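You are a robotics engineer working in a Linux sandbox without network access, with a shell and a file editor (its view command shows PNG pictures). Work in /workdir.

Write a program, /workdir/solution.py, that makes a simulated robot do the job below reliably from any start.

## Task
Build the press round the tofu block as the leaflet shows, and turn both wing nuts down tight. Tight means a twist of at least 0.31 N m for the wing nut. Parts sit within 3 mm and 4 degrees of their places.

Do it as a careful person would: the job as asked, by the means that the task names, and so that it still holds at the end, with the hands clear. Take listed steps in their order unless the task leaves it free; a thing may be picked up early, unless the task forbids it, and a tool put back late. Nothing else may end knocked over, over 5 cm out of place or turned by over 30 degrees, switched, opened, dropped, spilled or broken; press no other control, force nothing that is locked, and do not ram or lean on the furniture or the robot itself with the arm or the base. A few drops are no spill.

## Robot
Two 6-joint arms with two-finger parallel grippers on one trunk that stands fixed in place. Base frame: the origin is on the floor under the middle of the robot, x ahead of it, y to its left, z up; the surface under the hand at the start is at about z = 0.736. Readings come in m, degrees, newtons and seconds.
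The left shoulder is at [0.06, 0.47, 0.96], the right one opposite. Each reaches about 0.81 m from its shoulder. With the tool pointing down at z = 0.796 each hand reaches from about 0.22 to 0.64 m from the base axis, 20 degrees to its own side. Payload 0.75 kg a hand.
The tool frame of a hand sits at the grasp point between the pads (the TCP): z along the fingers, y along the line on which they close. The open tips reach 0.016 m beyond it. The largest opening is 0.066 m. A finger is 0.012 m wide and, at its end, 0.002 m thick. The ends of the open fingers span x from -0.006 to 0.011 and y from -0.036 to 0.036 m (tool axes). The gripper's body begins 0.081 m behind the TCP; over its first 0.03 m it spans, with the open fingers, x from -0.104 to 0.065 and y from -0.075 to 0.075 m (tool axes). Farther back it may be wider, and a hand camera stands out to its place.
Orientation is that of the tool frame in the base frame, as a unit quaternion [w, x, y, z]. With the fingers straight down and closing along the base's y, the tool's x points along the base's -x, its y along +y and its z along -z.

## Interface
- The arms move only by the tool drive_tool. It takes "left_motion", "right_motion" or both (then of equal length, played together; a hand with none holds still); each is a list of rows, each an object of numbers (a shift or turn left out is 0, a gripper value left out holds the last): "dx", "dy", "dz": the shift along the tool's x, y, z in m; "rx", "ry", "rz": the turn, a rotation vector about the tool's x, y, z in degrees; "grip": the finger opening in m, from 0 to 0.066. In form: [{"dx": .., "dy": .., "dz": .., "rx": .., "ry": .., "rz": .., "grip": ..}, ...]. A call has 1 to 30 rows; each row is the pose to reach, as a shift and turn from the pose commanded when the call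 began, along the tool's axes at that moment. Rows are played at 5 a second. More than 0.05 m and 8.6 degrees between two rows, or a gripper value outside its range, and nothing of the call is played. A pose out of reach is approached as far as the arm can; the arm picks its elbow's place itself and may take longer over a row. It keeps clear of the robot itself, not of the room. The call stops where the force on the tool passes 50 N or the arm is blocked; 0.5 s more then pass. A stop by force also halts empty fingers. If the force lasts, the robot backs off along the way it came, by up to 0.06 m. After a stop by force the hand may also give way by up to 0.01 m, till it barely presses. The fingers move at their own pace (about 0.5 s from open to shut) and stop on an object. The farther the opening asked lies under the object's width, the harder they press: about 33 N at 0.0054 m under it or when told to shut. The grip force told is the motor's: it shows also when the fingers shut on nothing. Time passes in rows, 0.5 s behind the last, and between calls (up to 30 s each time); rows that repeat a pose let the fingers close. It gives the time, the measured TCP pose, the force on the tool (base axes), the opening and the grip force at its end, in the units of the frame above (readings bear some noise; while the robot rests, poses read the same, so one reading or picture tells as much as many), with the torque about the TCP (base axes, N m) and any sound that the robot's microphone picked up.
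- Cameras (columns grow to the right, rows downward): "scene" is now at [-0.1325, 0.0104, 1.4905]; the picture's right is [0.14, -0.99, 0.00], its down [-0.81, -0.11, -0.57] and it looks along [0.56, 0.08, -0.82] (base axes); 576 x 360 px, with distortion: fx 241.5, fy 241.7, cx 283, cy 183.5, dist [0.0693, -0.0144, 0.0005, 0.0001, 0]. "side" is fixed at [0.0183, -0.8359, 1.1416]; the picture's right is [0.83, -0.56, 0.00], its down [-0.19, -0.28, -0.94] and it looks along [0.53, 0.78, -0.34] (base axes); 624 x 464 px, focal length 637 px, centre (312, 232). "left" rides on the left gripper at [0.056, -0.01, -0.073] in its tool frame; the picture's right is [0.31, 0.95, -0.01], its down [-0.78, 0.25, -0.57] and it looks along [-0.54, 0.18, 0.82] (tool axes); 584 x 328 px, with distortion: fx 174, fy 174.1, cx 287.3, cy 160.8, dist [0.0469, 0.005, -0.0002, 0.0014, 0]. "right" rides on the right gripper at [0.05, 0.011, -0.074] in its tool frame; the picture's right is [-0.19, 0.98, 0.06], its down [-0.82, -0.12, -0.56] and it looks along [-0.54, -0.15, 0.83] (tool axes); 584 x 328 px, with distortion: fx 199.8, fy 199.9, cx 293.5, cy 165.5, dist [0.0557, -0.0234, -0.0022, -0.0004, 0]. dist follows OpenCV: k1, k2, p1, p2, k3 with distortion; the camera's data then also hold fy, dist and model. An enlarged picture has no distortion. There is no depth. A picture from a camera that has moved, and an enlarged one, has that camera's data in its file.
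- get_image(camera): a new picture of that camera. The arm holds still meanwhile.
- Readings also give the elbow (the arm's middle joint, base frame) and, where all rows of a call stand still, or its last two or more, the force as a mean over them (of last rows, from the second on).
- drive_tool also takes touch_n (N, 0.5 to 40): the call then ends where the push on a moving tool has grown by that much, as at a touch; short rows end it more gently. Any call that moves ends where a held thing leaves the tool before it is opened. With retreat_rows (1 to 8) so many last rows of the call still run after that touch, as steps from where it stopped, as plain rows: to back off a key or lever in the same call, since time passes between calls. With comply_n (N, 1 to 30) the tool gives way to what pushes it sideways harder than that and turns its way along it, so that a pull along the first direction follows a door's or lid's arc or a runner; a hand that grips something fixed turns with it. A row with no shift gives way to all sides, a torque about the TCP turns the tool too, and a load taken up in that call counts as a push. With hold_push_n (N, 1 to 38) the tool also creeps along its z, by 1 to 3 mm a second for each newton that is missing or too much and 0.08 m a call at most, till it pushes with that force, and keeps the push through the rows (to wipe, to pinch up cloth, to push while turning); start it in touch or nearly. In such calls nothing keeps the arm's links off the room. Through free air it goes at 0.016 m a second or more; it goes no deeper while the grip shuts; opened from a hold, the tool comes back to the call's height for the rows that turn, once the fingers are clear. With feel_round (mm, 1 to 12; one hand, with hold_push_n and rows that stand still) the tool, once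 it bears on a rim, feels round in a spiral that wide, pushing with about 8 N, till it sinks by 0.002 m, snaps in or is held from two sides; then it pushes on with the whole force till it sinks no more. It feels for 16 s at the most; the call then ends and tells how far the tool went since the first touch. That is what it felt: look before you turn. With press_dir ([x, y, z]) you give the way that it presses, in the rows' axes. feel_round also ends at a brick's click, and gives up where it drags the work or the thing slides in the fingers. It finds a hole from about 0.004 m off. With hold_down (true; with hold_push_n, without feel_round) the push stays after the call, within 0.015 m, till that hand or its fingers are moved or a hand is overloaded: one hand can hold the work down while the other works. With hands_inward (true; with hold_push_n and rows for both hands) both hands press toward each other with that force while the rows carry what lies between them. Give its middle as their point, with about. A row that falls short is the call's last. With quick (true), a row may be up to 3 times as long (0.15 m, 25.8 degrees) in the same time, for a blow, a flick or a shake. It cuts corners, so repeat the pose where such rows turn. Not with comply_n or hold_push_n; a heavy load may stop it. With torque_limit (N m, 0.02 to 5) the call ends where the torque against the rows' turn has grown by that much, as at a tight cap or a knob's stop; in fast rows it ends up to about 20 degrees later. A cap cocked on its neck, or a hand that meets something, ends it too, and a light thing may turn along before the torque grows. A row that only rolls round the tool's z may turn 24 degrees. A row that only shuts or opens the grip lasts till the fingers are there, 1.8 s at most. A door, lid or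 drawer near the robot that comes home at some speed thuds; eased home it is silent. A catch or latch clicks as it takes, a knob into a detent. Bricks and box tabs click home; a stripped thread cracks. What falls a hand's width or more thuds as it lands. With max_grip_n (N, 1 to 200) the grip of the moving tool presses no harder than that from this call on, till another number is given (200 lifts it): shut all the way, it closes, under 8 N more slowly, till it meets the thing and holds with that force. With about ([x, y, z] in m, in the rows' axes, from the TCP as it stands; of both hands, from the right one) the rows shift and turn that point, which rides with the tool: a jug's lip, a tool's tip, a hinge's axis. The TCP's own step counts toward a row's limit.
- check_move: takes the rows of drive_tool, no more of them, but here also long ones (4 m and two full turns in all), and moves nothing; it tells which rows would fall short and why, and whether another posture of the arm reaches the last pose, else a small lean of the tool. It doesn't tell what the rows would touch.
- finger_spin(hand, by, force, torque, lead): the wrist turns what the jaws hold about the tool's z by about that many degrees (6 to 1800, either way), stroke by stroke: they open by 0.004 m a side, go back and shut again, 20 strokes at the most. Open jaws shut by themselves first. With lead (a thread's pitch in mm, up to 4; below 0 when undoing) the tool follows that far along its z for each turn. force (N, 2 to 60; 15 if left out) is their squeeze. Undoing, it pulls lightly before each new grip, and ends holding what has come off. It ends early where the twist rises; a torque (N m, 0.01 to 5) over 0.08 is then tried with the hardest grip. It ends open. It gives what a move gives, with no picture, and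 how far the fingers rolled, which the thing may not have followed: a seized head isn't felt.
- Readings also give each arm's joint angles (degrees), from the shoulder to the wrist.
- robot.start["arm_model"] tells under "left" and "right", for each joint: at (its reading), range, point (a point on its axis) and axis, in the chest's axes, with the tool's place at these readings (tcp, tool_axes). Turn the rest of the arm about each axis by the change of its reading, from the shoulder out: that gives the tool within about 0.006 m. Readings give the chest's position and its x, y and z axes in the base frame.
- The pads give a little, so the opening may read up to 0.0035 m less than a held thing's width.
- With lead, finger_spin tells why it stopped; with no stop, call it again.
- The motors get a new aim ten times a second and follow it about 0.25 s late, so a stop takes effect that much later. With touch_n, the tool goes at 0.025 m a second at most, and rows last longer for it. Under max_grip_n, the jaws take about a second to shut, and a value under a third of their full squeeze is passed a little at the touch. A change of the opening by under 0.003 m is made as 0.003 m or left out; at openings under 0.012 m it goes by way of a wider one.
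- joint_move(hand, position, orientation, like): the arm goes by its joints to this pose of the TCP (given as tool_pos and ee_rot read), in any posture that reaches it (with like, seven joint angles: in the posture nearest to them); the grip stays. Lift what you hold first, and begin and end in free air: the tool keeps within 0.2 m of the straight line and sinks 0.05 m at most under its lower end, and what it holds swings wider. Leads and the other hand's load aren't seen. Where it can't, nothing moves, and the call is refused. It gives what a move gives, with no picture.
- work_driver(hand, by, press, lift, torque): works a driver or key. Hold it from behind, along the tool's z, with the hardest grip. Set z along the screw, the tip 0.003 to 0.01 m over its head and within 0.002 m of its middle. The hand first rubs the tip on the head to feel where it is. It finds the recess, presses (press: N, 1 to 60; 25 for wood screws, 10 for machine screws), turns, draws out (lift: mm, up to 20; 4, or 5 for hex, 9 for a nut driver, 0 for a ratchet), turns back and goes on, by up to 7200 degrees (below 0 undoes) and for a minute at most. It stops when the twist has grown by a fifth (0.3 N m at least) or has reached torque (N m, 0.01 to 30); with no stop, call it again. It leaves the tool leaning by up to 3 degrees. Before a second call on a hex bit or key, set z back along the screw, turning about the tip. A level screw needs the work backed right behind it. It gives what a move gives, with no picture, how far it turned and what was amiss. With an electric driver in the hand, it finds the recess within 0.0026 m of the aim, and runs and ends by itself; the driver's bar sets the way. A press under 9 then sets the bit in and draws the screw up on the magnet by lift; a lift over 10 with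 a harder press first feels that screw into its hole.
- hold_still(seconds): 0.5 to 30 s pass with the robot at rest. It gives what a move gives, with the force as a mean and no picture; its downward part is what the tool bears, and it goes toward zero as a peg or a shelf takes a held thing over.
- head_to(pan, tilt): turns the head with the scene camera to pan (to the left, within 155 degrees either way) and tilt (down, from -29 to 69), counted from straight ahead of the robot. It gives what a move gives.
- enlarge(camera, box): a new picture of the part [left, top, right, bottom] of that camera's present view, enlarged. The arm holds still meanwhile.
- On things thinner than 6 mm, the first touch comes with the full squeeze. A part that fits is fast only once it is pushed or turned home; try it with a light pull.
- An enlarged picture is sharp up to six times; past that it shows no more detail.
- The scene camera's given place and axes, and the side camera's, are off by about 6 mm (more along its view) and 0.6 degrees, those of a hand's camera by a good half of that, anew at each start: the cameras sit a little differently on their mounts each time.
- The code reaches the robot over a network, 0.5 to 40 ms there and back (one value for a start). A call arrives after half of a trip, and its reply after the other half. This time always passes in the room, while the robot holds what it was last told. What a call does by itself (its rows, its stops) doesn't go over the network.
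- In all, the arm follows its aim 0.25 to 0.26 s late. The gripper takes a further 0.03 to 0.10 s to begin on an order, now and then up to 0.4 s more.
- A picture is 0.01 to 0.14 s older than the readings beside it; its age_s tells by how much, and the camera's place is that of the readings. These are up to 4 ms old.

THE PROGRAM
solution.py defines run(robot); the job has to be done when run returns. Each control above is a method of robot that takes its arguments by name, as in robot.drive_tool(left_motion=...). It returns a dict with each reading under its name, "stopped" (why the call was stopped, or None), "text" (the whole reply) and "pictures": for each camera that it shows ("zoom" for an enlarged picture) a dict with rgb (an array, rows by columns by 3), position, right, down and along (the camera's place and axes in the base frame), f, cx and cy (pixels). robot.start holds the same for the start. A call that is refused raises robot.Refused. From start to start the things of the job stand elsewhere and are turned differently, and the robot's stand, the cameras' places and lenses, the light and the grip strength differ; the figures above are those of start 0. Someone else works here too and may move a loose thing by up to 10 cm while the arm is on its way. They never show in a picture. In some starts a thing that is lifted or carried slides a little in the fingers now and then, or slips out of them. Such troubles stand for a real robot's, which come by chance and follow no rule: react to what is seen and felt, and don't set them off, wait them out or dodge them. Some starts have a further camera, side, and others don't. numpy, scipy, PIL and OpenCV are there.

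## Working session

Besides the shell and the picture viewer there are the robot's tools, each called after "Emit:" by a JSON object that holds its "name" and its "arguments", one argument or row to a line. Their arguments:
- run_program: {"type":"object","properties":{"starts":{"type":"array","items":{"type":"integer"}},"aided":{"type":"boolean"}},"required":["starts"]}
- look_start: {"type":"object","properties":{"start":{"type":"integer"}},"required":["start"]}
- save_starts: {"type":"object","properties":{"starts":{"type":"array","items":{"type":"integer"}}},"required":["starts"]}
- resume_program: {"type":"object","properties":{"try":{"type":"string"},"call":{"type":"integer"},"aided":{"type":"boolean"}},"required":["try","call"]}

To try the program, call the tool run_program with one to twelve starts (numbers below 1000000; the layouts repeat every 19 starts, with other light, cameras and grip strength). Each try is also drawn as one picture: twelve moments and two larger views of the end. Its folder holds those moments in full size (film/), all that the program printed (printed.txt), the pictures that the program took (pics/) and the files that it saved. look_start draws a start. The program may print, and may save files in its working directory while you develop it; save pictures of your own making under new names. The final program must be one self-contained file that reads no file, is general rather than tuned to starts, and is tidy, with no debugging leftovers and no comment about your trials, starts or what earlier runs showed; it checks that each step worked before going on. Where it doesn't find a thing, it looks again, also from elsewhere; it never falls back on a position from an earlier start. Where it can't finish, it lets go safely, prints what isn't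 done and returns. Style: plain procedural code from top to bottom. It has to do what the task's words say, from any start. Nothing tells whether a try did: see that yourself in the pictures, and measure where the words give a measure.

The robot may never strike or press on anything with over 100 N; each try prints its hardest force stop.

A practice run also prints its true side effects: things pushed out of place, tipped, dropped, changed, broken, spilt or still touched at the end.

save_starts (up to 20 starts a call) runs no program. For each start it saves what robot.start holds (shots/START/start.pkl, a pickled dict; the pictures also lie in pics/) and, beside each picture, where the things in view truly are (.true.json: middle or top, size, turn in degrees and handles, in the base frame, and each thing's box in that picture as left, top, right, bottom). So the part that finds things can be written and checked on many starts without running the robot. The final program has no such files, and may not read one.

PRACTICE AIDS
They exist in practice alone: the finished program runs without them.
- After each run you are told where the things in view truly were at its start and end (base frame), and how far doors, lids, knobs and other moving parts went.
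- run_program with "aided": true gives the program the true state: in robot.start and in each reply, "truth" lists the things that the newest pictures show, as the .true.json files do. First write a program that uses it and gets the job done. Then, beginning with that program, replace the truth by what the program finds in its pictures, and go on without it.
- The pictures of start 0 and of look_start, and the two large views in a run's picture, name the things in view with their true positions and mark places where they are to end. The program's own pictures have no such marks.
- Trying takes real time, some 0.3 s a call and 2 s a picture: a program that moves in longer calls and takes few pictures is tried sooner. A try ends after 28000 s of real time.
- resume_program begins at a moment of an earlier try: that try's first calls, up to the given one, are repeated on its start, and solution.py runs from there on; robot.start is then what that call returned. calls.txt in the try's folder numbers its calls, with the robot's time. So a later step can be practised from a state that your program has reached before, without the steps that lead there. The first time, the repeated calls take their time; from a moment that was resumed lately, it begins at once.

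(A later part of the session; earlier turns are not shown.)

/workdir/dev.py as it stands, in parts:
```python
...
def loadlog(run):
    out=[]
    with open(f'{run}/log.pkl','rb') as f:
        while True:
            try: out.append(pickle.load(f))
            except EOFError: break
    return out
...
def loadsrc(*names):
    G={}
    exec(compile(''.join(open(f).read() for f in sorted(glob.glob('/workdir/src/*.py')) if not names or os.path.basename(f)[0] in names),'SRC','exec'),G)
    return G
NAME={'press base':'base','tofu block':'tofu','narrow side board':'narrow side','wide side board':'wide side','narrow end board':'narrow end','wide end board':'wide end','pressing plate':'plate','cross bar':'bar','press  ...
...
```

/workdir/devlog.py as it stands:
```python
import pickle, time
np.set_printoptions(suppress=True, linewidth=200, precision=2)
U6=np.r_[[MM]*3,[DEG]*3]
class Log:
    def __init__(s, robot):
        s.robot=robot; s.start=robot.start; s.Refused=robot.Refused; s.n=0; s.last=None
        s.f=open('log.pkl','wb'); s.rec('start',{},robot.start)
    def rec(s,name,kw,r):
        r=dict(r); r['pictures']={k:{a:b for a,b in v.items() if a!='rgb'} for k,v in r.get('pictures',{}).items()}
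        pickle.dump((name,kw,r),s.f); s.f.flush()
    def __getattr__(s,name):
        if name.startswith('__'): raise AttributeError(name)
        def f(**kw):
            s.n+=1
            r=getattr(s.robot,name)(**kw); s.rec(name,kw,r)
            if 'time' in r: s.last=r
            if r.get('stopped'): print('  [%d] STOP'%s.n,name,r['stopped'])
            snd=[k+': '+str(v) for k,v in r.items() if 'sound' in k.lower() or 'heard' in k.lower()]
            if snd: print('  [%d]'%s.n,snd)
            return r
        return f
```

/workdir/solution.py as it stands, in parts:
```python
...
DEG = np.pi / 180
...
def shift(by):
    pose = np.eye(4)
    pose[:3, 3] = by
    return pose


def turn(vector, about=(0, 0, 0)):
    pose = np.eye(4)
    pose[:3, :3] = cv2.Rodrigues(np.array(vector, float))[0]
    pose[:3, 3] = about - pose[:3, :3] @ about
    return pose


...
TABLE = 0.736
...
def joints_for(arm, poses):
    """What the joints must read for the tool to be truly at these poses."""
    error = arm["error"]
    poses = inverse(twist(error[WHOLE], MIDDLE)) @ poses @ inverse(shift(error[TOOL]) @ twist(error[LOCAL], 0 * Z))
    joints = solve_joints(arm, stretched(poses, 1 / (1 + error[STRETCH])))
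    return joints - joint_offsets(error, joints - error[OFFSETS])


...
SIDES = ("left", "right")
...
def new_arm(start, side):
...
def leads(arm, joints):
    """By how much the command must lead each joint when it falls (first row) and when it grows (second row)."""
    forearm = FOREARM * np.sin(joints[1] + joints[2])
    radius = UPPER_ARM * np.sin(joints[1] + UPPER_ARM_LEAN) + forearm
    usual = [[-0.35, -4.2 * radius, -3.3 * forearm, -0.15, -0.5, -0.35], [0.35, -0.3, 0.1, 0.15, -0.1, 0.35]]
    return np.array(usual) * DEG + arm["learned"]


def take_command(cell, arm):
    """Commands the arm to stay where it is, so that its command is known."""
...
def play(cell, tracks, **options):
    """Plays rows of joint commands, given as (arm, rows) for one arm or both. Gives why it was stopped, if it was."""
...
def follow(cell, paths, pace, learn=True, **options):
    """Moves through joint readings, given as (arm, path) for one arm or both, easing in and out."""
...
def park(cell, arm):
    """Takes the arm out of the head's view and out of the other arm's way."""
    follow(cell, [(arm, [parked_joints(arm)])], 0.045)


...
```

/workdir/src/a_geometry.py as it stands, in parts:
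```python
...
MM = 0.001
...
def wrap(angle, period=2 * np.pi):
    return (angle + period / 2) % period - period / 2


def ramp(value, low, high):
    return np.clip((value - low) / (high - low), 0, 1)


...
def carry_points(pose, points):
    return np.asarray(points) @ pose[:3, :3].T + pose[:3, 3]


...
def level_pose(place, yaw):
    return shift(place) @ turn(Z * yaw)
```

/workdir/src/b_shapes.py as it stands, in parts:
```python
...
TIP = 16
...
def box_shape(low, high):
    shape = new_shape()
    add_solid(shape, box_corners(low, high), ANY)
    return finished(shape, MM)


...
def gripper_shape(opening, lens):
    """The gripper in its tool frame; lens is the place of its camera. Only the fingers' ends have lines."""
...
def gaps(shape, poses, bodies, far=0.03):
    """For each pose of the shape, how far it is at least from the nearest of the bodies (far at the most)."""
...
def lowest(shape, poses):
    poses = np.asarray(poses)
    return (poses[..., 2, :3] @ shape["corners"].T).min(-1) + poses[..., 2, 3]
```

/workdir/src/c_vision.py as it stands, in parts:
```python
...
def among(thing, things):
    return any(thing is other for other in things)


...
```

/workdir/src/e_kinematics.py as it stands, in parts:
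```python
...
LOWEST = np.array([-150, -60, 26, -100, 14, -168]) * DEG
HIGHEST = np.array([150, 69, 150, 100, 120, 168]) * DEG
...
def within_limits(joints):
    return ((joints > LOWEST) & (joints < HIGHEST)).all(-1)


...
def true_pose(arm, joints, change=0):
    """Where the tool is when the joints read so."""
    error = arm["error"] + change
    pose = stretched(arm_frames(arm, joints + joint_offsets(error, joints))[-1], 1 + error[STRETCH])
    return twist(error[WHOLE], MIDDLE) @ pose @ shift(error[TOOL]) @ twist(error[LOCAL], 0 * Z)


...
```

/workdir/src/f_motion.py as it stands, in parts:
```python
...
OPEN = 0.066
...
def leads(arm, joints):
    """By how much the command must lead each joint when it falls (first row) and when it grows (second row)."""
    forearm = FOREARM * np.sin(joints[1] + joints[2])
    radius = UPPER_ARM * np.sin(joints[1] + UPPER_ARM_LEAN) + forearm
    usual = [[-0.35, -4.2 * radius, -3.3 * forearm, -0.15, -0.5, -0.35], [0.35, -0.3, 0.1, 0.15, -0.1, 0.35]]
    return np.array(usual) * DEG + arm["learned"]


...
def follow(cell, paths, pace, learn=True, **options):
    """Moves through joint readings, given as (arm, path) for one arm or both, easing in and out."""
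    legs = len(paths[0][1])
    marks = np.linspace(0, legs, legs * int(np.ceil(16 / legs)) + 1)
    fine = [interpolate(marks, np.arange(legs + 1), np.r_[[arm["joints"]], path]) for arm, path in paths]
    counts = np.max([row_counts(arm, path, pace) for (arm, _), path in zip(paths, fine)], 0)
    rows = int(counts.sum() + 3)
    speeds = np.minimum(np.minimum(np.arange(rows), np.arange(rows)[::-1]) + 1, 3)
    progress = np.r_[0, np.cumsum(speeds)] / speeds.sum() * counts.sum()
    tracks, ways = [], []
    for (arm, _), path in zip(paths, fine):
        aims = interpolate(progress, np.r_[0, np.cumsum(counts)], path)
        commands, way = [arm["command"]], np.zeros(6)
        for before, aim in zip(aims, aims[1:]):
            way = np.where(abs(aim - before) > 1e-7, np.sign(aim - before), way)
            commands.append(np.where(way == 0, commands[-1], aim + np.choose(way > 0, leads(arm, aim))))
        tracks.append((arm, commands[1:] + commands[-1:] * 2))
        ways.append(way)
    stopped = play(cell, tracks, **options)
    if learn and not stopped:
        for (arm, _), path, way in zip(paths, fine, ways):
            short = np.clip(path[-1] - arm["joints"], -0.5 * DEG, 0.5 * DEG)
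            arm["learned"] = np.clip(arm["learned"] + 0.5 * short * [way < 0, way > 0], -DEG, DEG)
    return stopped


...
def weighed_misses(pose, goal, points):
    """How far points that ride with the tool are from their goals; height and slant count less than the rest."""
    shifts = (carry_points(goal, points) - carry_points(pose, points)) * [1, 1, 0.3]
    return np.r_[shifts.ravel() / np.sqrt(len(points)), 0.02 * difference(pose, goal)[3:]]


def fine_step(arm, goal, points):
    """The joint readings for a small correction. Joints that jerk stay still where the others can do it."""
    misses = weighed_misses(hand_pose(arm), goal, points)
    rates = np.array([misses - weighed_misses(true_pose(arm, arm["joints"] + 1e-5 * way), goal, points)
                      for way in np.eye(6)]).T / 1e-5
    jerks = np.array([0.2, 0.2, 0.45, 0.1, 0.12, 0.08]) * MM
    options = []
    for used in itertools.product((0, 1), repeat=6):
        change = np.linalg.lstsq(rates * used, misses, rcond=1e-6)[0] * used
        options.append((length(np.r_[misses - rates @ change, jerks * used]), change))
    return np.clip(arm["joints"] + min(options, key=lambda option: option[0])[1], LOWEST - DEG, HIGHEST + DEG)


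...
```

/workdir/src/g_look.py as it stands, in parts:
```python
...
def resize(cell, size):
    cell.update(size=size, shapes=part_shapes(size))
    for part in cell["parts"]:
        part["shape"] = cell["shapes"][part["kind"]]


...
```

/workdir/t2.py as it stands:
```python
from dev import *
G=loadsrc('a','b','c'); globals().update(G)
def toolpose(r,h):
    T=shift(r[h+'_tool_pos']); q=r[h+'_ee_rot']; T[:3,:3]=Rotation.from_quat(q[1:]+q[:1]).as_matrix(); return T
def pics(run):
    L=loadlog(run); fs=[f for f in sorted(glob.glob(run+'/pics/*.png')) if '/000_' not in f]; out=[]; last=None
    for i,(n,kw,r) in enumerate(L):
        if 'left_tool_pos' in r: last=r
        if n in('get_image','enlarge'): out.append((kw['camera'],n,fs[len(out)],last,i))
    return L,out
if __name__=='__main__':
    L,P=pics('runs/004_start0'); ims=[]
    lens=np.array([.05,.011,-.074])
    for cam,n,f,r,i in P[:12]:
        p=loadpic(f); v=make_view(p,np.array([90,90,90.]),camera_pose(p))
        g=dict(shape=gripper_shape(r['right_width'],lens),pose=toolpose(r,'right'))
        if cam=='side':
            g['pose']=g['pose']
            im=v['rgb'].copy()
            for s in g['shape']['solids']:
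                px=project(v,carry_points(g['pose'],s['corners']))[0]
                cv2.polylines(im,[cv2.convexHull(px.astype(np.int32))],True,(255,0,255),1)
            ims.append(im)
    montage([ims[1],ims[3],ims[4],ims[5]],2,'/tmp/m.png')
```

Emit:
{"name": "run_program", "arguments": {
  "starts": [4],
  "aided": true
}}

```text
start 4: the program ran to its end; ended at 217 s after 98 calls; force stops 0; side effects: none; picture: runs/010_start4/film.png
truly, at the start (base frame, m): press base middle [0.491, -0.061, 0.813], turned -93.0 degrees; tofu block middle [0.642, -0.031, 0.765], turned 88.0 degrees; narrow side board middle [0.466, 0.24, 0.751], turned -112.0 degrees; narrow side board middle [0.513, 0.21, 0.751], turned -95.0 degrees; wide end board middle [0.564, -0.236, 0.761], turned 4.0 degrees; wide end board middle [0.568, -0.28, 0.761], turned 6.0 degrees; wide side board middle [0.568, 0.262, 0.761], turned -84.0 degrees; wide side board middle [0.631, 0.193, 0.761], turned -78.0 degrees; narrow end board middle [0.552, -0.323, 0.751], turned -2.0 degrees; narrow end board middle [0.489, -0.383, 0.751], turned -48.0 degrees; pressing plate middle [0.737, -0.262, 0.758], turned -89.0 degrees; cross bar middle [0.687, 0.246, 0.75], turned -89.0 degrees; press collar middle [0.643, 0.395, 0.745], turned -65.0 degrees; press collar middle [0.485, 0.42, 0.745], turned -80.0 degrees; wing nut middle [0.57, -0.411, 0.751], turned -38.0 degrees; wing nut middle [0.671, -0.285, 0.751], turned -39.0 degrees
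truly, at the end (base frame, m): press base middle [0.491, -0.061, 0.813], turned -93.0 degrees; tofu block middle [0.642, -0.031, 0.765], turned 88.0 degrees; narrow side board middle [0.466, 0.24, 0.751], turned -112.0 degrees; narrow side board middle [0.513, 0.21, 0.751], turned -95.0 degrees; wide end board middle [0.564, -0.236, 0.761], turned 4.0 degrees; wide end board middle [0.568, -0.28, 0.761], turned 6.0 degrees; wide side board middle [0.568, 0.262, 0.761], turned -84.0 degrees; wide side board middle [0.631, 0.193, 0.761], turned -78.0 degrees; narrow end board middle [0.552, -0.323, 0.751], turned -2.0 degrees; narrow end board middle [0.489, -0.383, 0.751], turned -48.0 degrees; pressing plate middle [0.737, -0.262, 0.758], turned -89.0 degrees; cross bar middle [0.687, 0.246, 0.75], turned -89.0 degrees; press collar middle [0.643, 0.395, 0.745], turned -65.0 degrees; press collar middle [0.485, 0.42, 0.745], turned -80.0 degrees; wing nut middle [0.57, -0.411, 0.751], turned -38.0 degrees; wing nut middle [0.671, -0.285, 0.751], turned -39.0 degrees
0. ]
     want [ 0.   -0.13  0.    0.21 -0.1   0.  ] got [-0.14 -0.22  0.18  0.52 -0.45 -0.5 ] -> [ 0.4  0.2 -0.   0.6  0.3  0.1]
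     want [ 0.25  0.    0.   -0.61  0.11  0.65] got [ 0.1   0.02 -0.01 -0.5   0.38  0.4 ] -> [ 0.4 -1.3 -0.1  0.   0.1  0.1]
[-0.4  1.5  1.1  0.2 -0.1  0.6]
     want [ 0.    0.    0.   -0.66  0.23  1.1 ] got [ 0.01  0.09  0.21 -0.4   0.41  0.8 ] -> [-1.8 -1.2 -1.3 -0.6  0.4  0.2]
     want [ 0.   -0.11  0.   -0.14 -0.57  0.  ] got [-0.   -0.   -0.02 -0.5  -0.41  0.7 ] -> [ 0.1 -1.  -1.1 -0.5 -0.  -0.3]
     want [ 0.   -0.1   0.    0.36 -0.13 -0.52] got [-0.01 -0.01  0.01  0.5  -0.09 -0.5 ] -> [-0.3 -0.1 -0.7 -0.2  0.1 -0.1]
     want [ 0.   -0.11  0.   -0.11  0.    0.  ] got [-0.01  0.02  0.   -0.4  -0.    0.  ] -> [ 0.3 -0.8 -1.1 -0.4 -0.2  0.1]
[ 1.5 -0.3 -0.7 -0.2 -0.2 -0. ]
     want [ 0.    0.    0.    0.47  0.34 -0.32] got [ 0.09 -0.01  0.14  0.21  0.17 -0.2 ] -> [-0.4 -0.3 -1.2 -0.2  0.1  0.2]
     want [ 0.   -0.14  0.    0.   -0.08  0.  ] got [-0.   -0.2   0.2   0.49 -0.15 -0.6 ] -> [-0.9 -0.  -0.   0.1 -0.   0.4]
     want [ 0.    0.    0.   -0.17 -0.24  0.47] got [ 0.01 -0.13 -0.03 -0.29 -0.21  1.  ] -> [ 0.2  0.1  1.1  0.1  0.  -0.4]
     want [ 0.    0.13  0.    0.    0.   -0.41] got [-0.01 -0.    0.22 -0.1  -0.09 -0.6 ] -> [-0.2 -1.  -0.1 -0.  -0.3  0.1]
[ 0.1  0.  -1.2 -0.   0.2  0.1]
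     want [ 0.   -0.14  0.    0.    0.1   0.  ] got [-0.   -0.02  0.08  0.09  0.26  0.  ] -> [-1.  -0.7 -1.6 -0.2  0.5  0.2]
     want [ 0.   -0.16  0.   -0.05 -0.26  0.  ] got [-0.01 -0.16  0.09  0.3  -0.22 -0.2 ] -> [-0.9  0.1 -0.3  0.2  0.4  0.1]
     want [ 0.    0.    0.   -0.25 -0.18  0.  ] got [ 0.05 -0.24  0.13 -0.58 -0.23  0.  ] -> [ 0.1 -0.5  0.9  0.1 -0.2  0.4]
     want [ 0.    0.13  0.    0.21 -0.14  0.28] got [ 0.06  0.01  0.14  0.49 -0.38  0.3 ] -> [-0.6  0.9  0.7  0.5  0.  -0.2]
[-1.5 -0.5 -1.4 -0.2  0.2 -0. ]
     want [ 0.   -0.15  0.   -0.29 -0.26  0.  ] got [-0.01 -0.41  0.   -0.2  -0.24 -0.3 ] -> [ 0.1  0.4  2.3  0.3 -0.4  0.3]
     want [ 0.    0.23  0.   -0.05  0.    0.36] got [-0.01  0.31  0.01  0.1  -0.06  0.2 ] -> [-0.3  0.1 -0.6  0.1 -0.1  0.1]
     want [ 0.   -0.06  0.   -0.11  0.    0.  ] got [ 0.03 -0.07  0.03 -0.19 -0.09  0.2 ] -> [ 0.1  0.2 -0.1  0.1 -0.3 -0. ]
[ 0.6  0.1  0.7  0.3 -0.2  0. ]
     want [0.   0.08 0.   0.15 0.09 0.  ] got [0.03 0.07 0.01 0.01 0.01 0.  ] -> [ 0.2  0.1  0.   0.2 -0.1  0. ]
[[ 0.12  0.17 -0.11  0.11  0.48  0.22]
 [ 0.02 -0.11 -0.47 -0.1   0.26  0.01]]
142.6493854522705
```

```bash
cd /workdir && head -22 runs/010_start4/printed.txt | cut -c1-900; grep -n "right\|pred" runs/010_start4/printed.txt; python - <<'E'
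from dev import *
L=loadlog('runs/010_start4')
for n,k,r in L[-6:-3]:
    print(n,[{a:round(b,4) for a,b in row.items()} for row in k['right_motion'][:3]],len(k['right_motion']),r['time'],r['text'][:200])
E
```

```text
88.7235496044159 size 1.0548061333461556
base [484.7 -60.3 736. ] 86.1 0.96 | tofu [636.5 -32.5 740. ] 87.3 0.94 | wide side [566.8 262.1 736. ] 95.6 0.97 | wide side [629.  192.1 736. ] 100.9 0.94 | plate [ 728.9 -265.6  736. ] 90.5 0.95 | narrow side [510.8 211.3 736. ] 83.9 0.98 | narrow side [464.  241.6 736. ] 66.6 0.93 | bar [685.3 244.1 736. ] 89.7 0.97 | wide end [ 559.  -280.9  736. ] 5.0 0.94 | wide end [ 555.  -236.9  736. ] 3.6 0.95 | narrow end [ 477.8 -382.   736. ] 131.1 0.96 | narrow end [ 541.9 -323.2  736. ] -2.9 0.95 | collar [486.2 421.3 736. ] 15.3 0.99 | collar [643.9 394.2 736. ] 102.9 0.92 | nut [ 662.2 -286.8  736. ] 139.8 0.93 | nut [ 558.8 -411.1  736. ] 140.3 0.89 | 
 left [-2.82 10.62 -5.15 -0.16  0.93 -0.07] -0.06822248365144172 [ 0.32 -0.27  0.06] [ 0.12 -0.34 -0.27 -2.88 -0.1   1.93] 0.18546754650046407
pred [-0.3   0.38 -0.88  0.18 -0.03  0.02] 0.9362766393707345
[-0.8 -0.3 -0.6 -0.2 -0.3  0.2]
     want [0.   0.   0.   0.26 0.   0.  ] got [-0.01  0.02 -0.03  0.1   0.06  0.  ] -> [-0.6 -0.1 -0.6 -0.1 -0.3  0.1]
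     want [ 0.   -0.07  0.    0.17  0.    0.  ] got [-0.02 -0.11  0.04  0.29  0.05 -0.1 ] -> [-0.   0.4  0.2 -0.  -0.6  0.1]
     want [ 0.    0.    0.   -0.06 -0.09  0.  ] got [-0.   -0.01 -0.05 -0.    0.25  0.  ] -> [-0.3  0.9  0.5  0.1 -0.5  0.1]
     want [ 0.    0.    0.   -0.06 -0.26  0.  ] got [ 0.    0.01 -0.02  0.   -0.32  0.  ] -> [ 0.3 -0.1  0.5 -0.1 -0.6  0.1]
[ 0.5 -0.4  0.4 -0.1 -0.2  0.2]
     want [0.   0.   0.   0.07 0.21 0.  ] got [ 0.03  0.07 -0.02 -0.2   0.17  0.8 ] -> [ 0.  -0.3 -0.1 -0.1 -0.3 -0.4]
[-0.4 -0.8  0.1 -0.2  0.2 -0.2]
     want [ 0.    0.    0.    0.35  0.1  -0.42] got [ 0.06 -0.    0.24  0.32 -0.04  0.  ] -> [-0.1  1.1 -1.2  0.1  0.1 -0.3]
     want [ 0.   -0.11  0.   -0.26 -0.19  0.  ] got [-0.   -0.01  0.06 -0.1  -0.06 -0.4 ] -> [-0.4  1.1 -1.4  0.1  0.2  0.1]
     want [ 0.   -0.14  0.   -0.17 -0.23  0.27] got [-0.   -0.08 -0.   -0.   -0.01  0.  ] -> [-0.3  0.9 -0.7 -0.   0.2  0.1]
     want [ 0.    0.    0.   -0.16 -0.25  0.27] got [-0.02 -0.24  0.09 -0.31 -0.59  0.  ] -> [ 0.4 -1.1  1.4 -0.7 -0.1  0.4]
[ 0.7  0.1  0.1  0.1 -0.1 -0.1]
     want [ 0.    0.    0.   -0.19  0.09  0.  ] got [ 0.02  0.06  0.03 -0.23  0.05  0.1 ] -> [-0.   0.2 -0.6  0.   0.1 -0.1]
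[ 0.2  0.8 -0.6 -0.   0.   0.1]
     want [ 0.    0.    0.   -0.31 -0.13  0.31] got [-0.03  0.04  0.13 -0.21 -0.26  0.3 ] -> [-0.2  0.3 -1.3 -0.2 -0.  -0.1]
     want [ 0.   -0.15  0.    0.    0.    0.  ] got [-0.01 -0.11  0.05 -0.    0.14  0.  ] -> [-0.6  0.6 -0.6 -0.1  0.1 -0.1]
     want [ 0.    0.    0.    0.   -0.26  0.  ] got [-0.02 -0.09  0.03 -0.1  -0.35  0.  ] -> [-0.1 -0.5  0.5 -0.5 -0.1  0. ]
4:pred [-0.3   0.38 -0.88  0.18 -0.03  0.02] 0.9362766393707345
32: right [-6.01  1.62 -2.24 -0.03 -0.   -0.66] 0.023044482098237683 [0.68 0.05 0.16] [-0.55  0.07  0.18  1.03 -0.05  0.88] 0.17489092741592036
33:pred [ 0.19 -0.44 -0.45 -0.1  -0.01 -0.06] 0.9146589418042811
drive_tool [{'dx': -0.0019, 'dy': 0.0034, 'dz': -0.0144, 'rx': -1.329, 'ry': -0.8907, 'rz': -0.0135, 'grip': 0.066}, {'dx': -0.002, 'dy': 0.0034, 'dz': -0.0146, 'rx': -1.3255, 'ry': -0.9472, 'rz': -0.0369, 'grip': 0.066}, {'dx': -0.0021, 'dy': 0.0034, 'dz': -0.0148, 'rx': -1.3238, 'ry': -0.9754, 'rz': -0.0486, 'grip': 0.066}] 5 204.5 time: 204.5
left_tool_pos: [0.2596, 0.6212, 1.017]
left_ee_rot: [0.004, -0.003, 1.0, 0.003]
left_contact_force: [4.4, 1.3, 1.4]
left_mean force: [3.4, 1.6, 1.23]
left_ft_torque: [0.0, -0.03, 0.05]
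lef
drive_tool [{'dx': -0.0043, 'dy': -0.0045, 'dz': -0.0094, 'rx': -0.7227, 'ry': 0.2278, 'rz': 0.0659, 'grip': 0.066}, {'dx': -0.0057, 'dy': -0.0067, 'dz': -0.0293, 'rx': -2.3716, 'ry': 0.3069, 'rz': 0.1179, 'grip': 0.066}, {'dx': -0.0066, 'dy': -0.0095, 'dz': -0.0492, 'rx': -4.0439, 'ry': 0.3489, 'rz': 0.1197, 'grip': 0.066}] 6 206.2 time: 206.2
left_tool_pos: [0.2595, 0.6212, 1.017]
left_ee_rot: [0.004, -0.003, 1.0, 0.003]
left_contact_force: [3.6, 2.3, 0.6]
left_mean force: [3.58, 1.65, 0.92]
left_ft_torque: [-0.01, -0.05, 0.03]
drive_tool [{'dx': 0.005, 'dy': -0.0002, 'dz': 0.0152, 'rx': 0.7478, 'ry': 0.8422, 'rz': -0.5061, 'grip': 0.066}, {'dx': 0.0052, 'dy': -0.0011, 'dz': 0.0208, 'rx': 0.764, 'ry': 0.8308, 'rz': -0.5098, 'grip': 0.066}, {'dx': 0.0053, 'dy': -0.0024, 'dz': 0.0293, 'rx': 0.7879, 'ry': 0.8141, 'rz': -0.5149, 'grip': 0.066}] 11 209.0 time: 209.0
left_tool_pos: [0.2595, 0.6212, 1.017]
left_ee_rot: [0.004, -0.003, 1.0, 0.003]
left_contact_force: [2.4, 0.9, 0.9]
left_mean force: [3.14, 1.46, 0.99]
left_ft_torque: [-0.02, -0.07, 0.04]
```

```bash
cd /workdir && cat > /tmp/s.py <<'E'
def run(robot):
    robot=Log(robot); t0=time.time()
    start=robot.start
    cell = dict(robot=robot, arms=[new_arm(start, side) for side in SIDES], parts=[], built=[])
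    for arm in cell['arms']: take_command(cell,arm)
    park(cell,cell['arms'][0])
    T=shift((.32,-.06,TABLE+.12))@turn(X*15*DEG)@turn(Y*np.pi)
    follow(cell,[(arm,[joints_for(arm,T)])],.03)
    c0=arm['joints']+leads(arm,arm['joints']).mean(0)
    play(cell,[(arm,[c0]*3)])
    for n in (1,3,10,28):
        R=[]
        for k in range(12):
            s=(-1)**k; c=c0+np.r_[0,0,0,.4,.4,0]*DEG*s; a=arm['command']
            play(cell,[(arm,[a+(c-a)*(i+1)/n for i in range(n)]+[c]*2)]); R.append((c-arm['joints'])/DEG)
        R=np.array(R); print(n,R[::2].mean(0),R[1::2].mean(0),np.sqrt((R[::2].var(0,ddof=1)+R[1::2].var(0,ddof=1))/2),time.time()-t0)
    for n in (1,4,12,28):
        R=[]
        for k in range(12):
            s=(-1)**k; c=c0+np.r_[0,1.6,0,0,-.9,0]*DEG*s; a=arm['command']
            play(cell,[(arm,[a+(c-a)*(i+1)/n for i in range(n)]+[c]*2)]); R.append((c-arm['joints'])/DEG)
        R=np.array(R); print(n,R[::2].mean(0),R[1::2].mean(0),np.sqrt((R[::2].var(0,ddof=1)+R[1::2].var(0,ddof=1))/2),time.time()-t0)
E
cat src/*.py devlog.py /tmp/s.py > solution.py
```

```text
(no output)
```

Emit:
{"name": "run_program", "arguments": {
  "starts": [4],
  "aided": true
}}

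```text
start 4: the program ran to its end; ended at 306 s after 101 calls; force stops 0; side effects: none; picture: runs/011_start4/film.png
truly, at the start (base frame, m): press base middle [0.491, -0.061, 0.813], turned -93.0 degrees; tofu block middle [0.642, -0.031, 0.765], turned 88.0 degrees; narrow side board middle [0.466, 0.24, 0.751], turned -112.0 degrees; narrow side board middle [0.513, 0.21, 0.751], turned -95.0 degrees; wide end board middle [0.564, -0.236, 0.761], turned 4.0 degrees; wide end board middle [0.568, -0.28, 0.761], turned 6.0 degrees; wide side board middle [0.568, 0.262, 0.761], turned -84.0 degrees; wide side board middle [0.631, 0.193, 0.761], turned -78.0 degrees; narrow end board middle [0.552, -0.323, 0.751], turned -2.0 degrees; narrow end board middle [0.489, -0.383, 0.751], turned -48.0 degrees; pressing plate middle [0.737, -0.262, 0.758], turned -89.0 degrees; cross bar middle [0.687, 0.246, 0.75], turned -89.0 degrees; press collar middle [0.643, 0.395, 0.745], turned -65.0 degrees; press collar middle [0.485, 0.42, 0.745], turned -80.0 degrees; wing nut middle [0.57, -0.411, 0.751], turned -38.0 degrees; wing nut middle [0.671, -0.285, 0.751], turned -39.0 degrees
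truly, at the end (base frame, m): press base middle [0.491, -0.061, 0.813], turned -93.0 degrees; tofu block middle [0.642, -0.031, 0.765], turned 88.0 degrees; narrow side board middle [0.466, 0.24, 0.751], turned -112.0 degrees; narrow side board middle [0.513, 0.21, 0.751], turned -95.0 degrees; wide end board middle [0.564, -0.236, 0.761], turned 4.0 degrees; wide end board middle [0.568, -0.28, 0.761], turned 6.0 degrees; wide side board middle [0.568, 0.262, 0.761], turned -84.0 degrees; wide side board middle [0.631, 0.193, 0.761], turned -78.0 degrees; narrow end board middle [0.552, -0.323, 0.751], turned -2.0 degrees; narrow end board middle [0.489, -0.383, 0.751], turned -48.0 degrees; pressing plate middle [0.737, -0.262, 0.758], turned -89.0 degrees; cross bar middle [0.687, 0.246, 0.75], turned -89.0 degrees; press collar middle [0.643, 0.395, 0.745], turned -65.0 degrees; press collar middle [0.485, 0.42, 0.745], turned -80.0 degrees; wing nut middle [0.57, -0.411, 0.751], turned -38.0 degrees; wing nut middle [0.671, -0.285, 0.751], turned -39.0 degrees
1 [-0.02 -1.1  -0.47  0.27 -0.12  0.04] [-0.01 -1.12 -0.46 -0.08 -0.15  0.04] [0.02 0.02 0.02 0.13 0.22 0.12] 9.254520893096924
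3 [-0.02 -1.09 -0.45  0.18 -0.12  0.02] [-0.01 -1.09 -0.46  0.02 -0.3  -0.01] [0.01 0.02 0.04 0.18 0.19 0.13] 16.539133310317993
10 [-0.03 -1.11 -0.38  0.23 -0.05 -0.06] [-0.02 -1.11 -0.38  0.05 -0.38 -0.06] [0.02 0.01 0.03 0.08 0.12 0.1 ] 29.654550075531006
28 [-0.   -1.11 -0.24  0.24 -0.13 -0.13] [-0.02 -1.11 -0.22  0.07 -0.3  -0.1 ] [0.02 0.01 0.09 0.19 0.21 0.19] 56.75836944580078
1 [-0.03 -0.83  0.03  0.15 -0.24 -0.25] [-0.03 -2.27  0.01  0.22 -0.21 -0.33] [0.02 0.11 0.09 0.13 0.27 0.11] 62.250550508499146
4 [-0.02 -0.78  0.08  0.1  -0.28 -0.15] [-0.02 -2.22  0.07  0.2  -0.29 -0.28] [0.01 0.1  0.02 0.2  0.13 0.11] 70.11462306976318
12 [-0.01 -0.76  0.08  0.12 -0.3  -0.13] [-0.02 -2.27  0.06  0.21 -0.41 -0.21] [0.01 0.11 0.01 0.19 0.23 0.12] 85.04883456230164
28 [-0.02 -0.79  0.19  0.15 -0.33 -0.13] [-0.03 -2.2   0.22  0.28 -0.45 -0.35] [0.02 0.15 0.11 0.15 0.2  0.12] 111.27663350105286
```

```bash
cd /workdir && python - <<'E'
s=open('src/f_motion.py').read()
a=s.index('def fine_step'); 
s=s[:a]+'''def step_to(cell, arm, goal, points, learn=True):
    """A short, exact move of points that ride with the tool. Stiff joints stay still where the wrist can make up."""
    joints = joints_for(arm, goal)
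    joints[5] = arm["joints"][5] + wrap(joints[5] - arm["joints"][5])
    limited = np.clip(joints, LOWEST - 0.7 * DEG, HIGHEST + 0.7 * DEG)
    still = abs(limited - arm["joints"]) < np.r_[0.12, 0.07, 0.7, 0, 0, 0] * DEG
    free = ~still & (limited == joints)
    joints = np.where(still, arm["joints"], limited)
    misses = [weighed_misses(true_pose(arm, joints + 1e-5 * way), goal, points) for way in np.eye(7, 6)]
    joints[free] += np.linalg.lstsq((misses[6] - np.array(misses[:6])[free]).T / 1e-5, misses[6])[0]
    return follow(cell, [(arm, [joints])], 4 * MM, learn)


'''
s=s.replace('''    usual = [[-0.35, -4.2 * radius, -3.3 * forearm, -0.15, -0.5, -0.35], [0.35, -0.3, 0.1, 0.15, -0.1, 0.35]]''','''    usual = [[-0.3, -4.2 * radius, -3.3 * forearm, -0.07, -0.3, -0.2], [0.3, -0.45, -0.1, 0.07, -0.15, 0.2]]''')
s=s.replace('''            short = np.clip(path[-1] - arm["joints"], -0.5 * DEG, 0.5 * DEG)
            arm["learned"] = np.clip(arm["learned"] + 0.5 * short * [way < 0, way > 0], -DEG, DEG)
''','''            short = np.clip(path[-1] - arm["joints"], -DEG, DEG) * (way != 0)
            gain = 0.3 + np.r_[0.4, 0.4, 0.3, 0, 0, 0.15] * [way < 0, way > 0]
            arm["learned"] = np.clip(arm["learned"] + gain * short, -2 * DEG, 2 * DEG)
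''')
open('src/f_motion.py','w').write(s)
E
cat > src/h_plan.py <<'E'
# ---------------------------------------------------------------- choosing grips and ways

HOVER = 0.035
# Ways to pinch a part, in mm: turn of the closing line, width, places along the part, heights of the fingertips.
PINCHES = {"tofu": [(0, 50, (0, 10, 20, 32, 46), (12, 18, 24))],
           "narrow side": [(0, 12, (0, 20, 40, 52), (7, 11))],
           "wide end": [(0, 12, (0, 10, 20, 47), (26, 32))],
           "wide side": [(0, 12, (0, 20, 40, 52), (25, 30))],
           "narrow end": [(0, 12, (0, 10, 20, 47), (7, 11))],
           "plate": [(0, 24, (0, 14, 28), (17, 22))],
           "bar": [(0, 28, (0, 20, 45, 80, 113), (5, 9))],
           "collar": [(spin, 20, (0,), (4, 6)) for spin in range(0, 180, 15)],
           "nut": [(0, 16, (0,), (4, 6)), (0, 4, (16,), (11,)), (90, 42, (0,), (11,))]}
SAFE_OFFSET = {"tofu": 12, "plate": 25, "nut": 8}
GRIP_FORCE = {"tofu": 6}


def grips_on(cell, kind):
    """Poses of the tool in a part's frame, with the width that they close on and how poor they are."""
    rows = []
    for spin, width, places, heights in PINCHES[kind]:
        places = sorted({sign * place for place in places for sign in (-1, 1)})
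        for place, height, tilt, lean, flip in itertools.product(
                places, heights, (0, 12, -12, 24, -24, 34, -34, 42, -42, 48, -48), (0, 7, -7, 15, -15, 22, -22, 29, -29),
                (0, np.pi)):
            pose = (shift(np.r_[place, 0, height] * cell["size"]) @ turn(Z * spin * DEG) @ turn(X * lean * DEG)
                    @ turn(Y * (np.pi + tilt * DEG)) @ turn(Z * flip) @ shift(-np.r_[2.7, 0, TIP] * MM))
            cost = (0.6 * (tilt / 45) ** 2 + (lean / 10) ** 2 + (place / SAFE_OFFSET.get(kind, 45)) ** 2
                    + 0.06 * (height - heights[0]))
            rows.append((pose, width * cell["size"], cost, abs(lean) < 10 and abs(place) < 1.2 * SAFE_OFFSET.get(kind, 45)))
    return dict(zip(("pose", "width", "cost", "exact"), (np.array(column) for column in zip(*rows))))


def reach_costs(arm, poses):
    joints = joints_for(arm, poses)
    reached = within_limits(joints) & within_limits(joints_for(arm, shift(Z * HOVER) @ poses))
    costs = (ramp(joints[..., 2], 55 * DEG, 26 * DEG) ** 2 + ramp(joints[..., 4], 35 * DEG, 14 * DEG) ** 2
             + ramp(abs(joints[..., 5]), 150 * DEG, 168 * DEG) + 0.5 * ramp(joints[..., 1], 66 * DEG, 69 * DEG))
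    return np.where(reached, costs, np.inf)


def hand_costs(arm, poses, openings, bodies, wanted):
    """How hard it is for the arm to have its hand at these poses among the bodies; inf where it can't."""
    costs = reach_costs(arm, poses)
    openings = np.broadcast_to(np.minimum(openings, OPEN), costs.shape)
    for opening in np.unique(openings):
        own = np.flatnonzero((openings == opening) & np.isfinite(costs))
        shape = gripper_shape(opening, arm["mount"][:3, 3])
        above = lowest(shape, poses[own]) - TABLE
        room = np.minimum(gaps(shape, poses[own], bodies, wanted), 3 * above)
        costs[own] += np.where(room > 0, 4 * ramp(room, wanted, 0) ** 2, np.inf)
    return costs


def obstacles(cell, *but):
    return [body for body in cell["parts"] + cell["fixtures"] if not among(body, but)]


def pick_costs(cell, arm, part, pose, grips):
    return grips["cost"] + hand_costs(arm, pose @ grips["pose"], grips["width"] + 12 * MM, obstacles(cell, part), 8 * MM)


def place_costs(cell, arm, part, aims, grips):
    """For each aim (a pose for the part, and its cost) and each grip, how hard it is to let go there."""
    return np.array([cost + hand_costs(arm, pose @ grips["pose"], grips["width"] + 4 * MM, obstacles(cell, part), 5 * MM)
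                     for pose, cost in aims])


def subset(grips, which):
    return {name: values[which] for name, values in grips.items()}


def direct_plans(cell, part, aims):
    """Ways to take the part straight to one of its aims, as (cost, arm, grip)."""
    plans = []
    grips = grips_on(cell, part["kind"])
    grips = subset(grips, grips["exact"])
    for arm in cell["arms"]:
        costs = pick_costs(cell, arm, part, part["pose"], grips)
        usable = np.flatnonzero(np.isfinite(costs))
        if len(usable):
            costs = costs[usable] + place_costs(cell, arm, part, aims, subset(grips, usable)).min(0)
            plans.append((costs.min(), arm, subset(grips, usable[costs.argmin()])))
    return plans


E
cat > sim.py <<'E'
from t2 import *
import time,sys
globals().update(loadsrc())
np.set_printoptions(suppress=True, linewidth=200, precision=2)
def fake(s):
    st=pickle.load(open(f'shots/{s}/start.pkl','rb')); T=json.load(open(f'shots/{s}/pics/000_scene.true.json'))['things']
    for c in('left','right','side'):
        f=f'shots/{s}/pics/000_{c}.true.json'
        if os.path.exists(f): T+=[t for t in json.load(open(f))['things'] if t['centre'] not in [u['centre'] for u in T]]
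    SC=np.mean([t['size'][0]/n for t in T for k,n in(('press base',.244),('wide side board',.170),('wide end board',.106),('pressing plate',.119)) if t['name']==k]); z=T[0]['foot_top_z'][0]
    cell=dict(arms=[new_arm(st,h) for h in SIDES],built=[],parts=[dict(kind=NAME[t['name']],pose=level_pose([t['centre'][0],t['centre'][1],TABLE+(0.004 if 'tofu' in t['name'] else 0)],t['yaw']*DEG)) for t in T])
    for a in cell['arms']: a['error'][2]=TABLE-z
    resize(cell,SC*MM); cell['base']=cell['parts'][0]
    cell['fixtures']=[dict(shape=box_shape((-80,-47,-4),(80,47,6)),pose=cell['parts'][1]['pose'].copy()),dict(shape=box_shape((-200,-700,0),(230,700,15)),pose=shift(Z*TABLE))]
    return cell
def gd(g):
    P=g['pose']; z=P[:3,2]; return 'at %s tilt %.0f lean %.0f w%.0f'%((carry_points(P,[.0027,0,.016])/MM).round(),np.arcsin(z[0])/DEG,np.arctan2(z[1],-z[2])/DEG,g['width']/MM)
E
cat > t12.py <<'E'
from sim import *
for s in range(9):
    cell=fake(s); print('layout',s,round(cell['size']/MM,3),len(cell['parts']))
    for p in cell['parts'][1:]:
        if p['kind'] in('tofu','plate','bar','nut','collar','wide side'):
            g=grips_on(cell,p['kind']); c2=dict(cell,parts=[q for q in cell['parts'] if q['kind'] in('plate','nut','collar','bar') or (p['kind']=='tofu' and q['kind']!='base')])
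            best=min([(c.min(),a['side'],c.argmin()) for a in cell['arms'] for c in [pick_costs(c2,a,p,p['pose'],g)]])
            if best[0]>1.5: print('   ',p['kind'],p['pose'][:2,3],'%.1f'%best[0],best[1],gd(subset(g,best[2])))
E
export OMP_NUM_THREADS=1; time python t12.py
```

```text
layout 0 1.03 16
    tofu [ 0.63 -0.06] 8.0 right at [-10.   0.  25.] tilt 24 lean -22 w52
    bar [0.69 0.23] 7.5 left at [0. 0. 9.] tilt 0 lean 22 w29
layout 1 1.083 16
    tofu [ 0.67 -0.08] 26.9 right at [-50.   0.  26.] tilt 12 lean -29 w54
    bar [0.72 0.15] inf left at [-122.    0.    5.] tilt 0 lean 0 w30
layout 2 0.964 16
    bar [0.67 0.14] 9.9 left at [-109.    0.    9.] tilt 12 lean 15 w27
    nut [ 0.75 -0.35] 5.5 right at [-15.   0.  11.] tilt 42 lean 7 w4
layout 3 1.028 16
    tofu [0.66 0.04] 28.3 left at [-47.   0.  25.] tilt 24 lean 29 w51
    plate [ 0.71 -0.2 ] 4.8 right at [29.  0. 17.] tilt -34 lean 15 w25
    bar [0.69 0.33] 2.8 left at [0. 0. 9.] tilt 0 lean 15 w29
layout 4 1.055 16
    tofu [ 0.64 -0.03] 10.6 right at [-21.   0.  25.] tilt 34 lean -22 w53
    plate [ 0.74 -0.26] 10.0 right at [15.  0. 23.] tilt -12 lean 29 w25
    bar [0.69 0.25] 3.4 left at [-21.   0.   9.] tilt 12 lean 15 w30
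layout 5 1.011 16
    tofu [ 0.63 -0.05] 3.1 right at [-10.   0.  24.] tilt 42 lean -7 w51
    plate [ 0.72 -0.21] inf left at [-28.   0.  17.] tilt 0 lean 0 w24
    bar [0.68 0.2 ] 4.3 left at [-45.   0.   9.] tilt 12 lean 15 w28
layout 6 0.999 16
    tofu [ 0.64 -0.08] 7.8 right at [ 0.  0. 24.] tilt 34 lean -22 w50
    bar [0.7  0.21] 4.6 left at [-20.   0.   9.] tilt 24 lean 15 w28
layout 7 1.035 16
    tofu [ 0.61 -0.11] 1.9 right at [ 0.  0. 25.] tilt 34 lean -7 w52
    wide side [0.64 0.22] 2.3 left at [ 0.  0. 26.] tilt 12 lean 15 w12
    bar [0.7 0.2] inf left at [-117.    0.    5.] tilt 0 lean 0 w29
layout 8 1.001 16
    tofu [ 0.67 -0.09] 14.1 right at [10.  0. 24.] tilt -24 lean 29 w50
    bar [0.7  0.21] 6.4 left at [-80.   0.   9.] tilt 12 lean 15 w28
real	0m37.897s
user	0m35.675s
sys	0m1.766s
```

```bash
cd /workdir && python - <<'E'
s=open('src/h_plan.py').read()
s=s.replace('''turn(Z * spin * DEG) @ turn(X * lean * DEG)
                    @ turn(Y * (np.pi + tilt * DEG)) @''','''turn(Z * spin * DEG) @ turn(Y * (np.pi + tilt * DEG))
                    @ turn(X * lean * DEG) @''')
s=s.replace("22, -22, 29, -29)","22, -22, 29, -29, 36, -36)").replace("(5, 9))]","(5, 9, 12))]").replace("(17, 22))","(17, 22, 25))")
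open('src/h_plan.py','w').write(s)
s=open('sim.py').read()
s=s.replace("np.arcsin(z[0])/DEG,np.arctan2(z[1],-z[2])/DEG","np.arctan2(z[0],-z[2])/DEG,np.arcsin(z[1])/DEG")
open('sim.py','w').write(s)
E
export OMP_NUM_THREADS=1; time python t12.py
```

```text
layout 0 1.03 16
    tofu [ 0.63 -0.06] 6.4 right at [ 0.  0. 25.] tilt 42 lean -22 w52
    bar [0.69 0.23] 6.0 left at [ 0.  0. 12.] tilt 12 lean 22 w29
layout 1 1.083 16
    tofu [ 0.67 -0.08] 11.4 right at [ 0.  0. 26.] tilt 42 lean -29 w54
    bar [0.72 0.15] 14.4 left at [-87.   0.  13.] tilt 34 lean 29 w30
layout 2 0.964 16
    bar [0.67 0.14] 5.8 left at [-19.   0.  12.] tilt 24 lean 22 w27
    nut [ 0.75 -0.35] 3.4 right at [ 0.  0. 11.] tilt 22 lean 46 w40
layout 3 1.028 16
    tofu [0.66 0.04] 15.1 left at [-21.   0.  25.] tilt 34 lean 29 w51
    plate [ 0.71 -0.2 ] 3.4 right at [14.  0. 17.] tilt -42 lean 15 w25
    bar [0.69 0.33] 2.7 left at [0. 0. 9.] tilt 12 lean 15 w29
layout 4 1.055 16
    tofu [ 0.64 -0.03] 6.7 right at [ 0.  0. 25.] tilt 48 lean -22 w53
    plate [ 0.74 -0.26] 9.3 right at [ 0.  0. 18.] tilt -24 lean 29 w25
    bar [0.69 0.25] 3.1 left at [ 0.  0. 13.] tilt 24 lean 15 w30
layout 5 1.011 16
    tofu [ 0.63 -0.05] 2.2 right at [ 0.  0. 24.] tilt 48 lean -7 w51
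    plate [ 0.72 -0.21] 13.3 right at [ 0.  0. 17.] tilt 0 lean 36 w24
    bar [0.68 0.2 ] 3.5 left at [-20.   0.  12.] tilt 34 lean 15 w28
layout 6 0.999 16
    tofu [ 0.64 -0.08] 4.4 right at [ 0.  0. 24.] tilt 48 lean -15 w50
    bar [0.7  0.21] 3.3 left at [-20.   0.  12.] tilt 34 lean 15 w28
layout 7 1.035 16
    tofu [ 0.61 -0.11] 1.6 right at [ 0.  0. 19.] tilt 34 lean -7 w52
    wide side [0.64 0.22] 1.8 left at [ 0.  0. 26.] tilt 24 lean 7 w12
    bar [0.7 0.2] 9.6 left at [-83.   0.  12.] tilt 12 lean 22 w29
layout 8 1.001 16
    tofu [ 0.67 -0.09] 7.0 right at [ 0.  0. 24.] tilt -48 lean 22 w50
    bar [0.7  0.21] 4.3 left at [-45.   0.  12.] tilt 34 lean 15 w28
real	0m50.099s
user	0m47.164s
sys	0m2.376s
```

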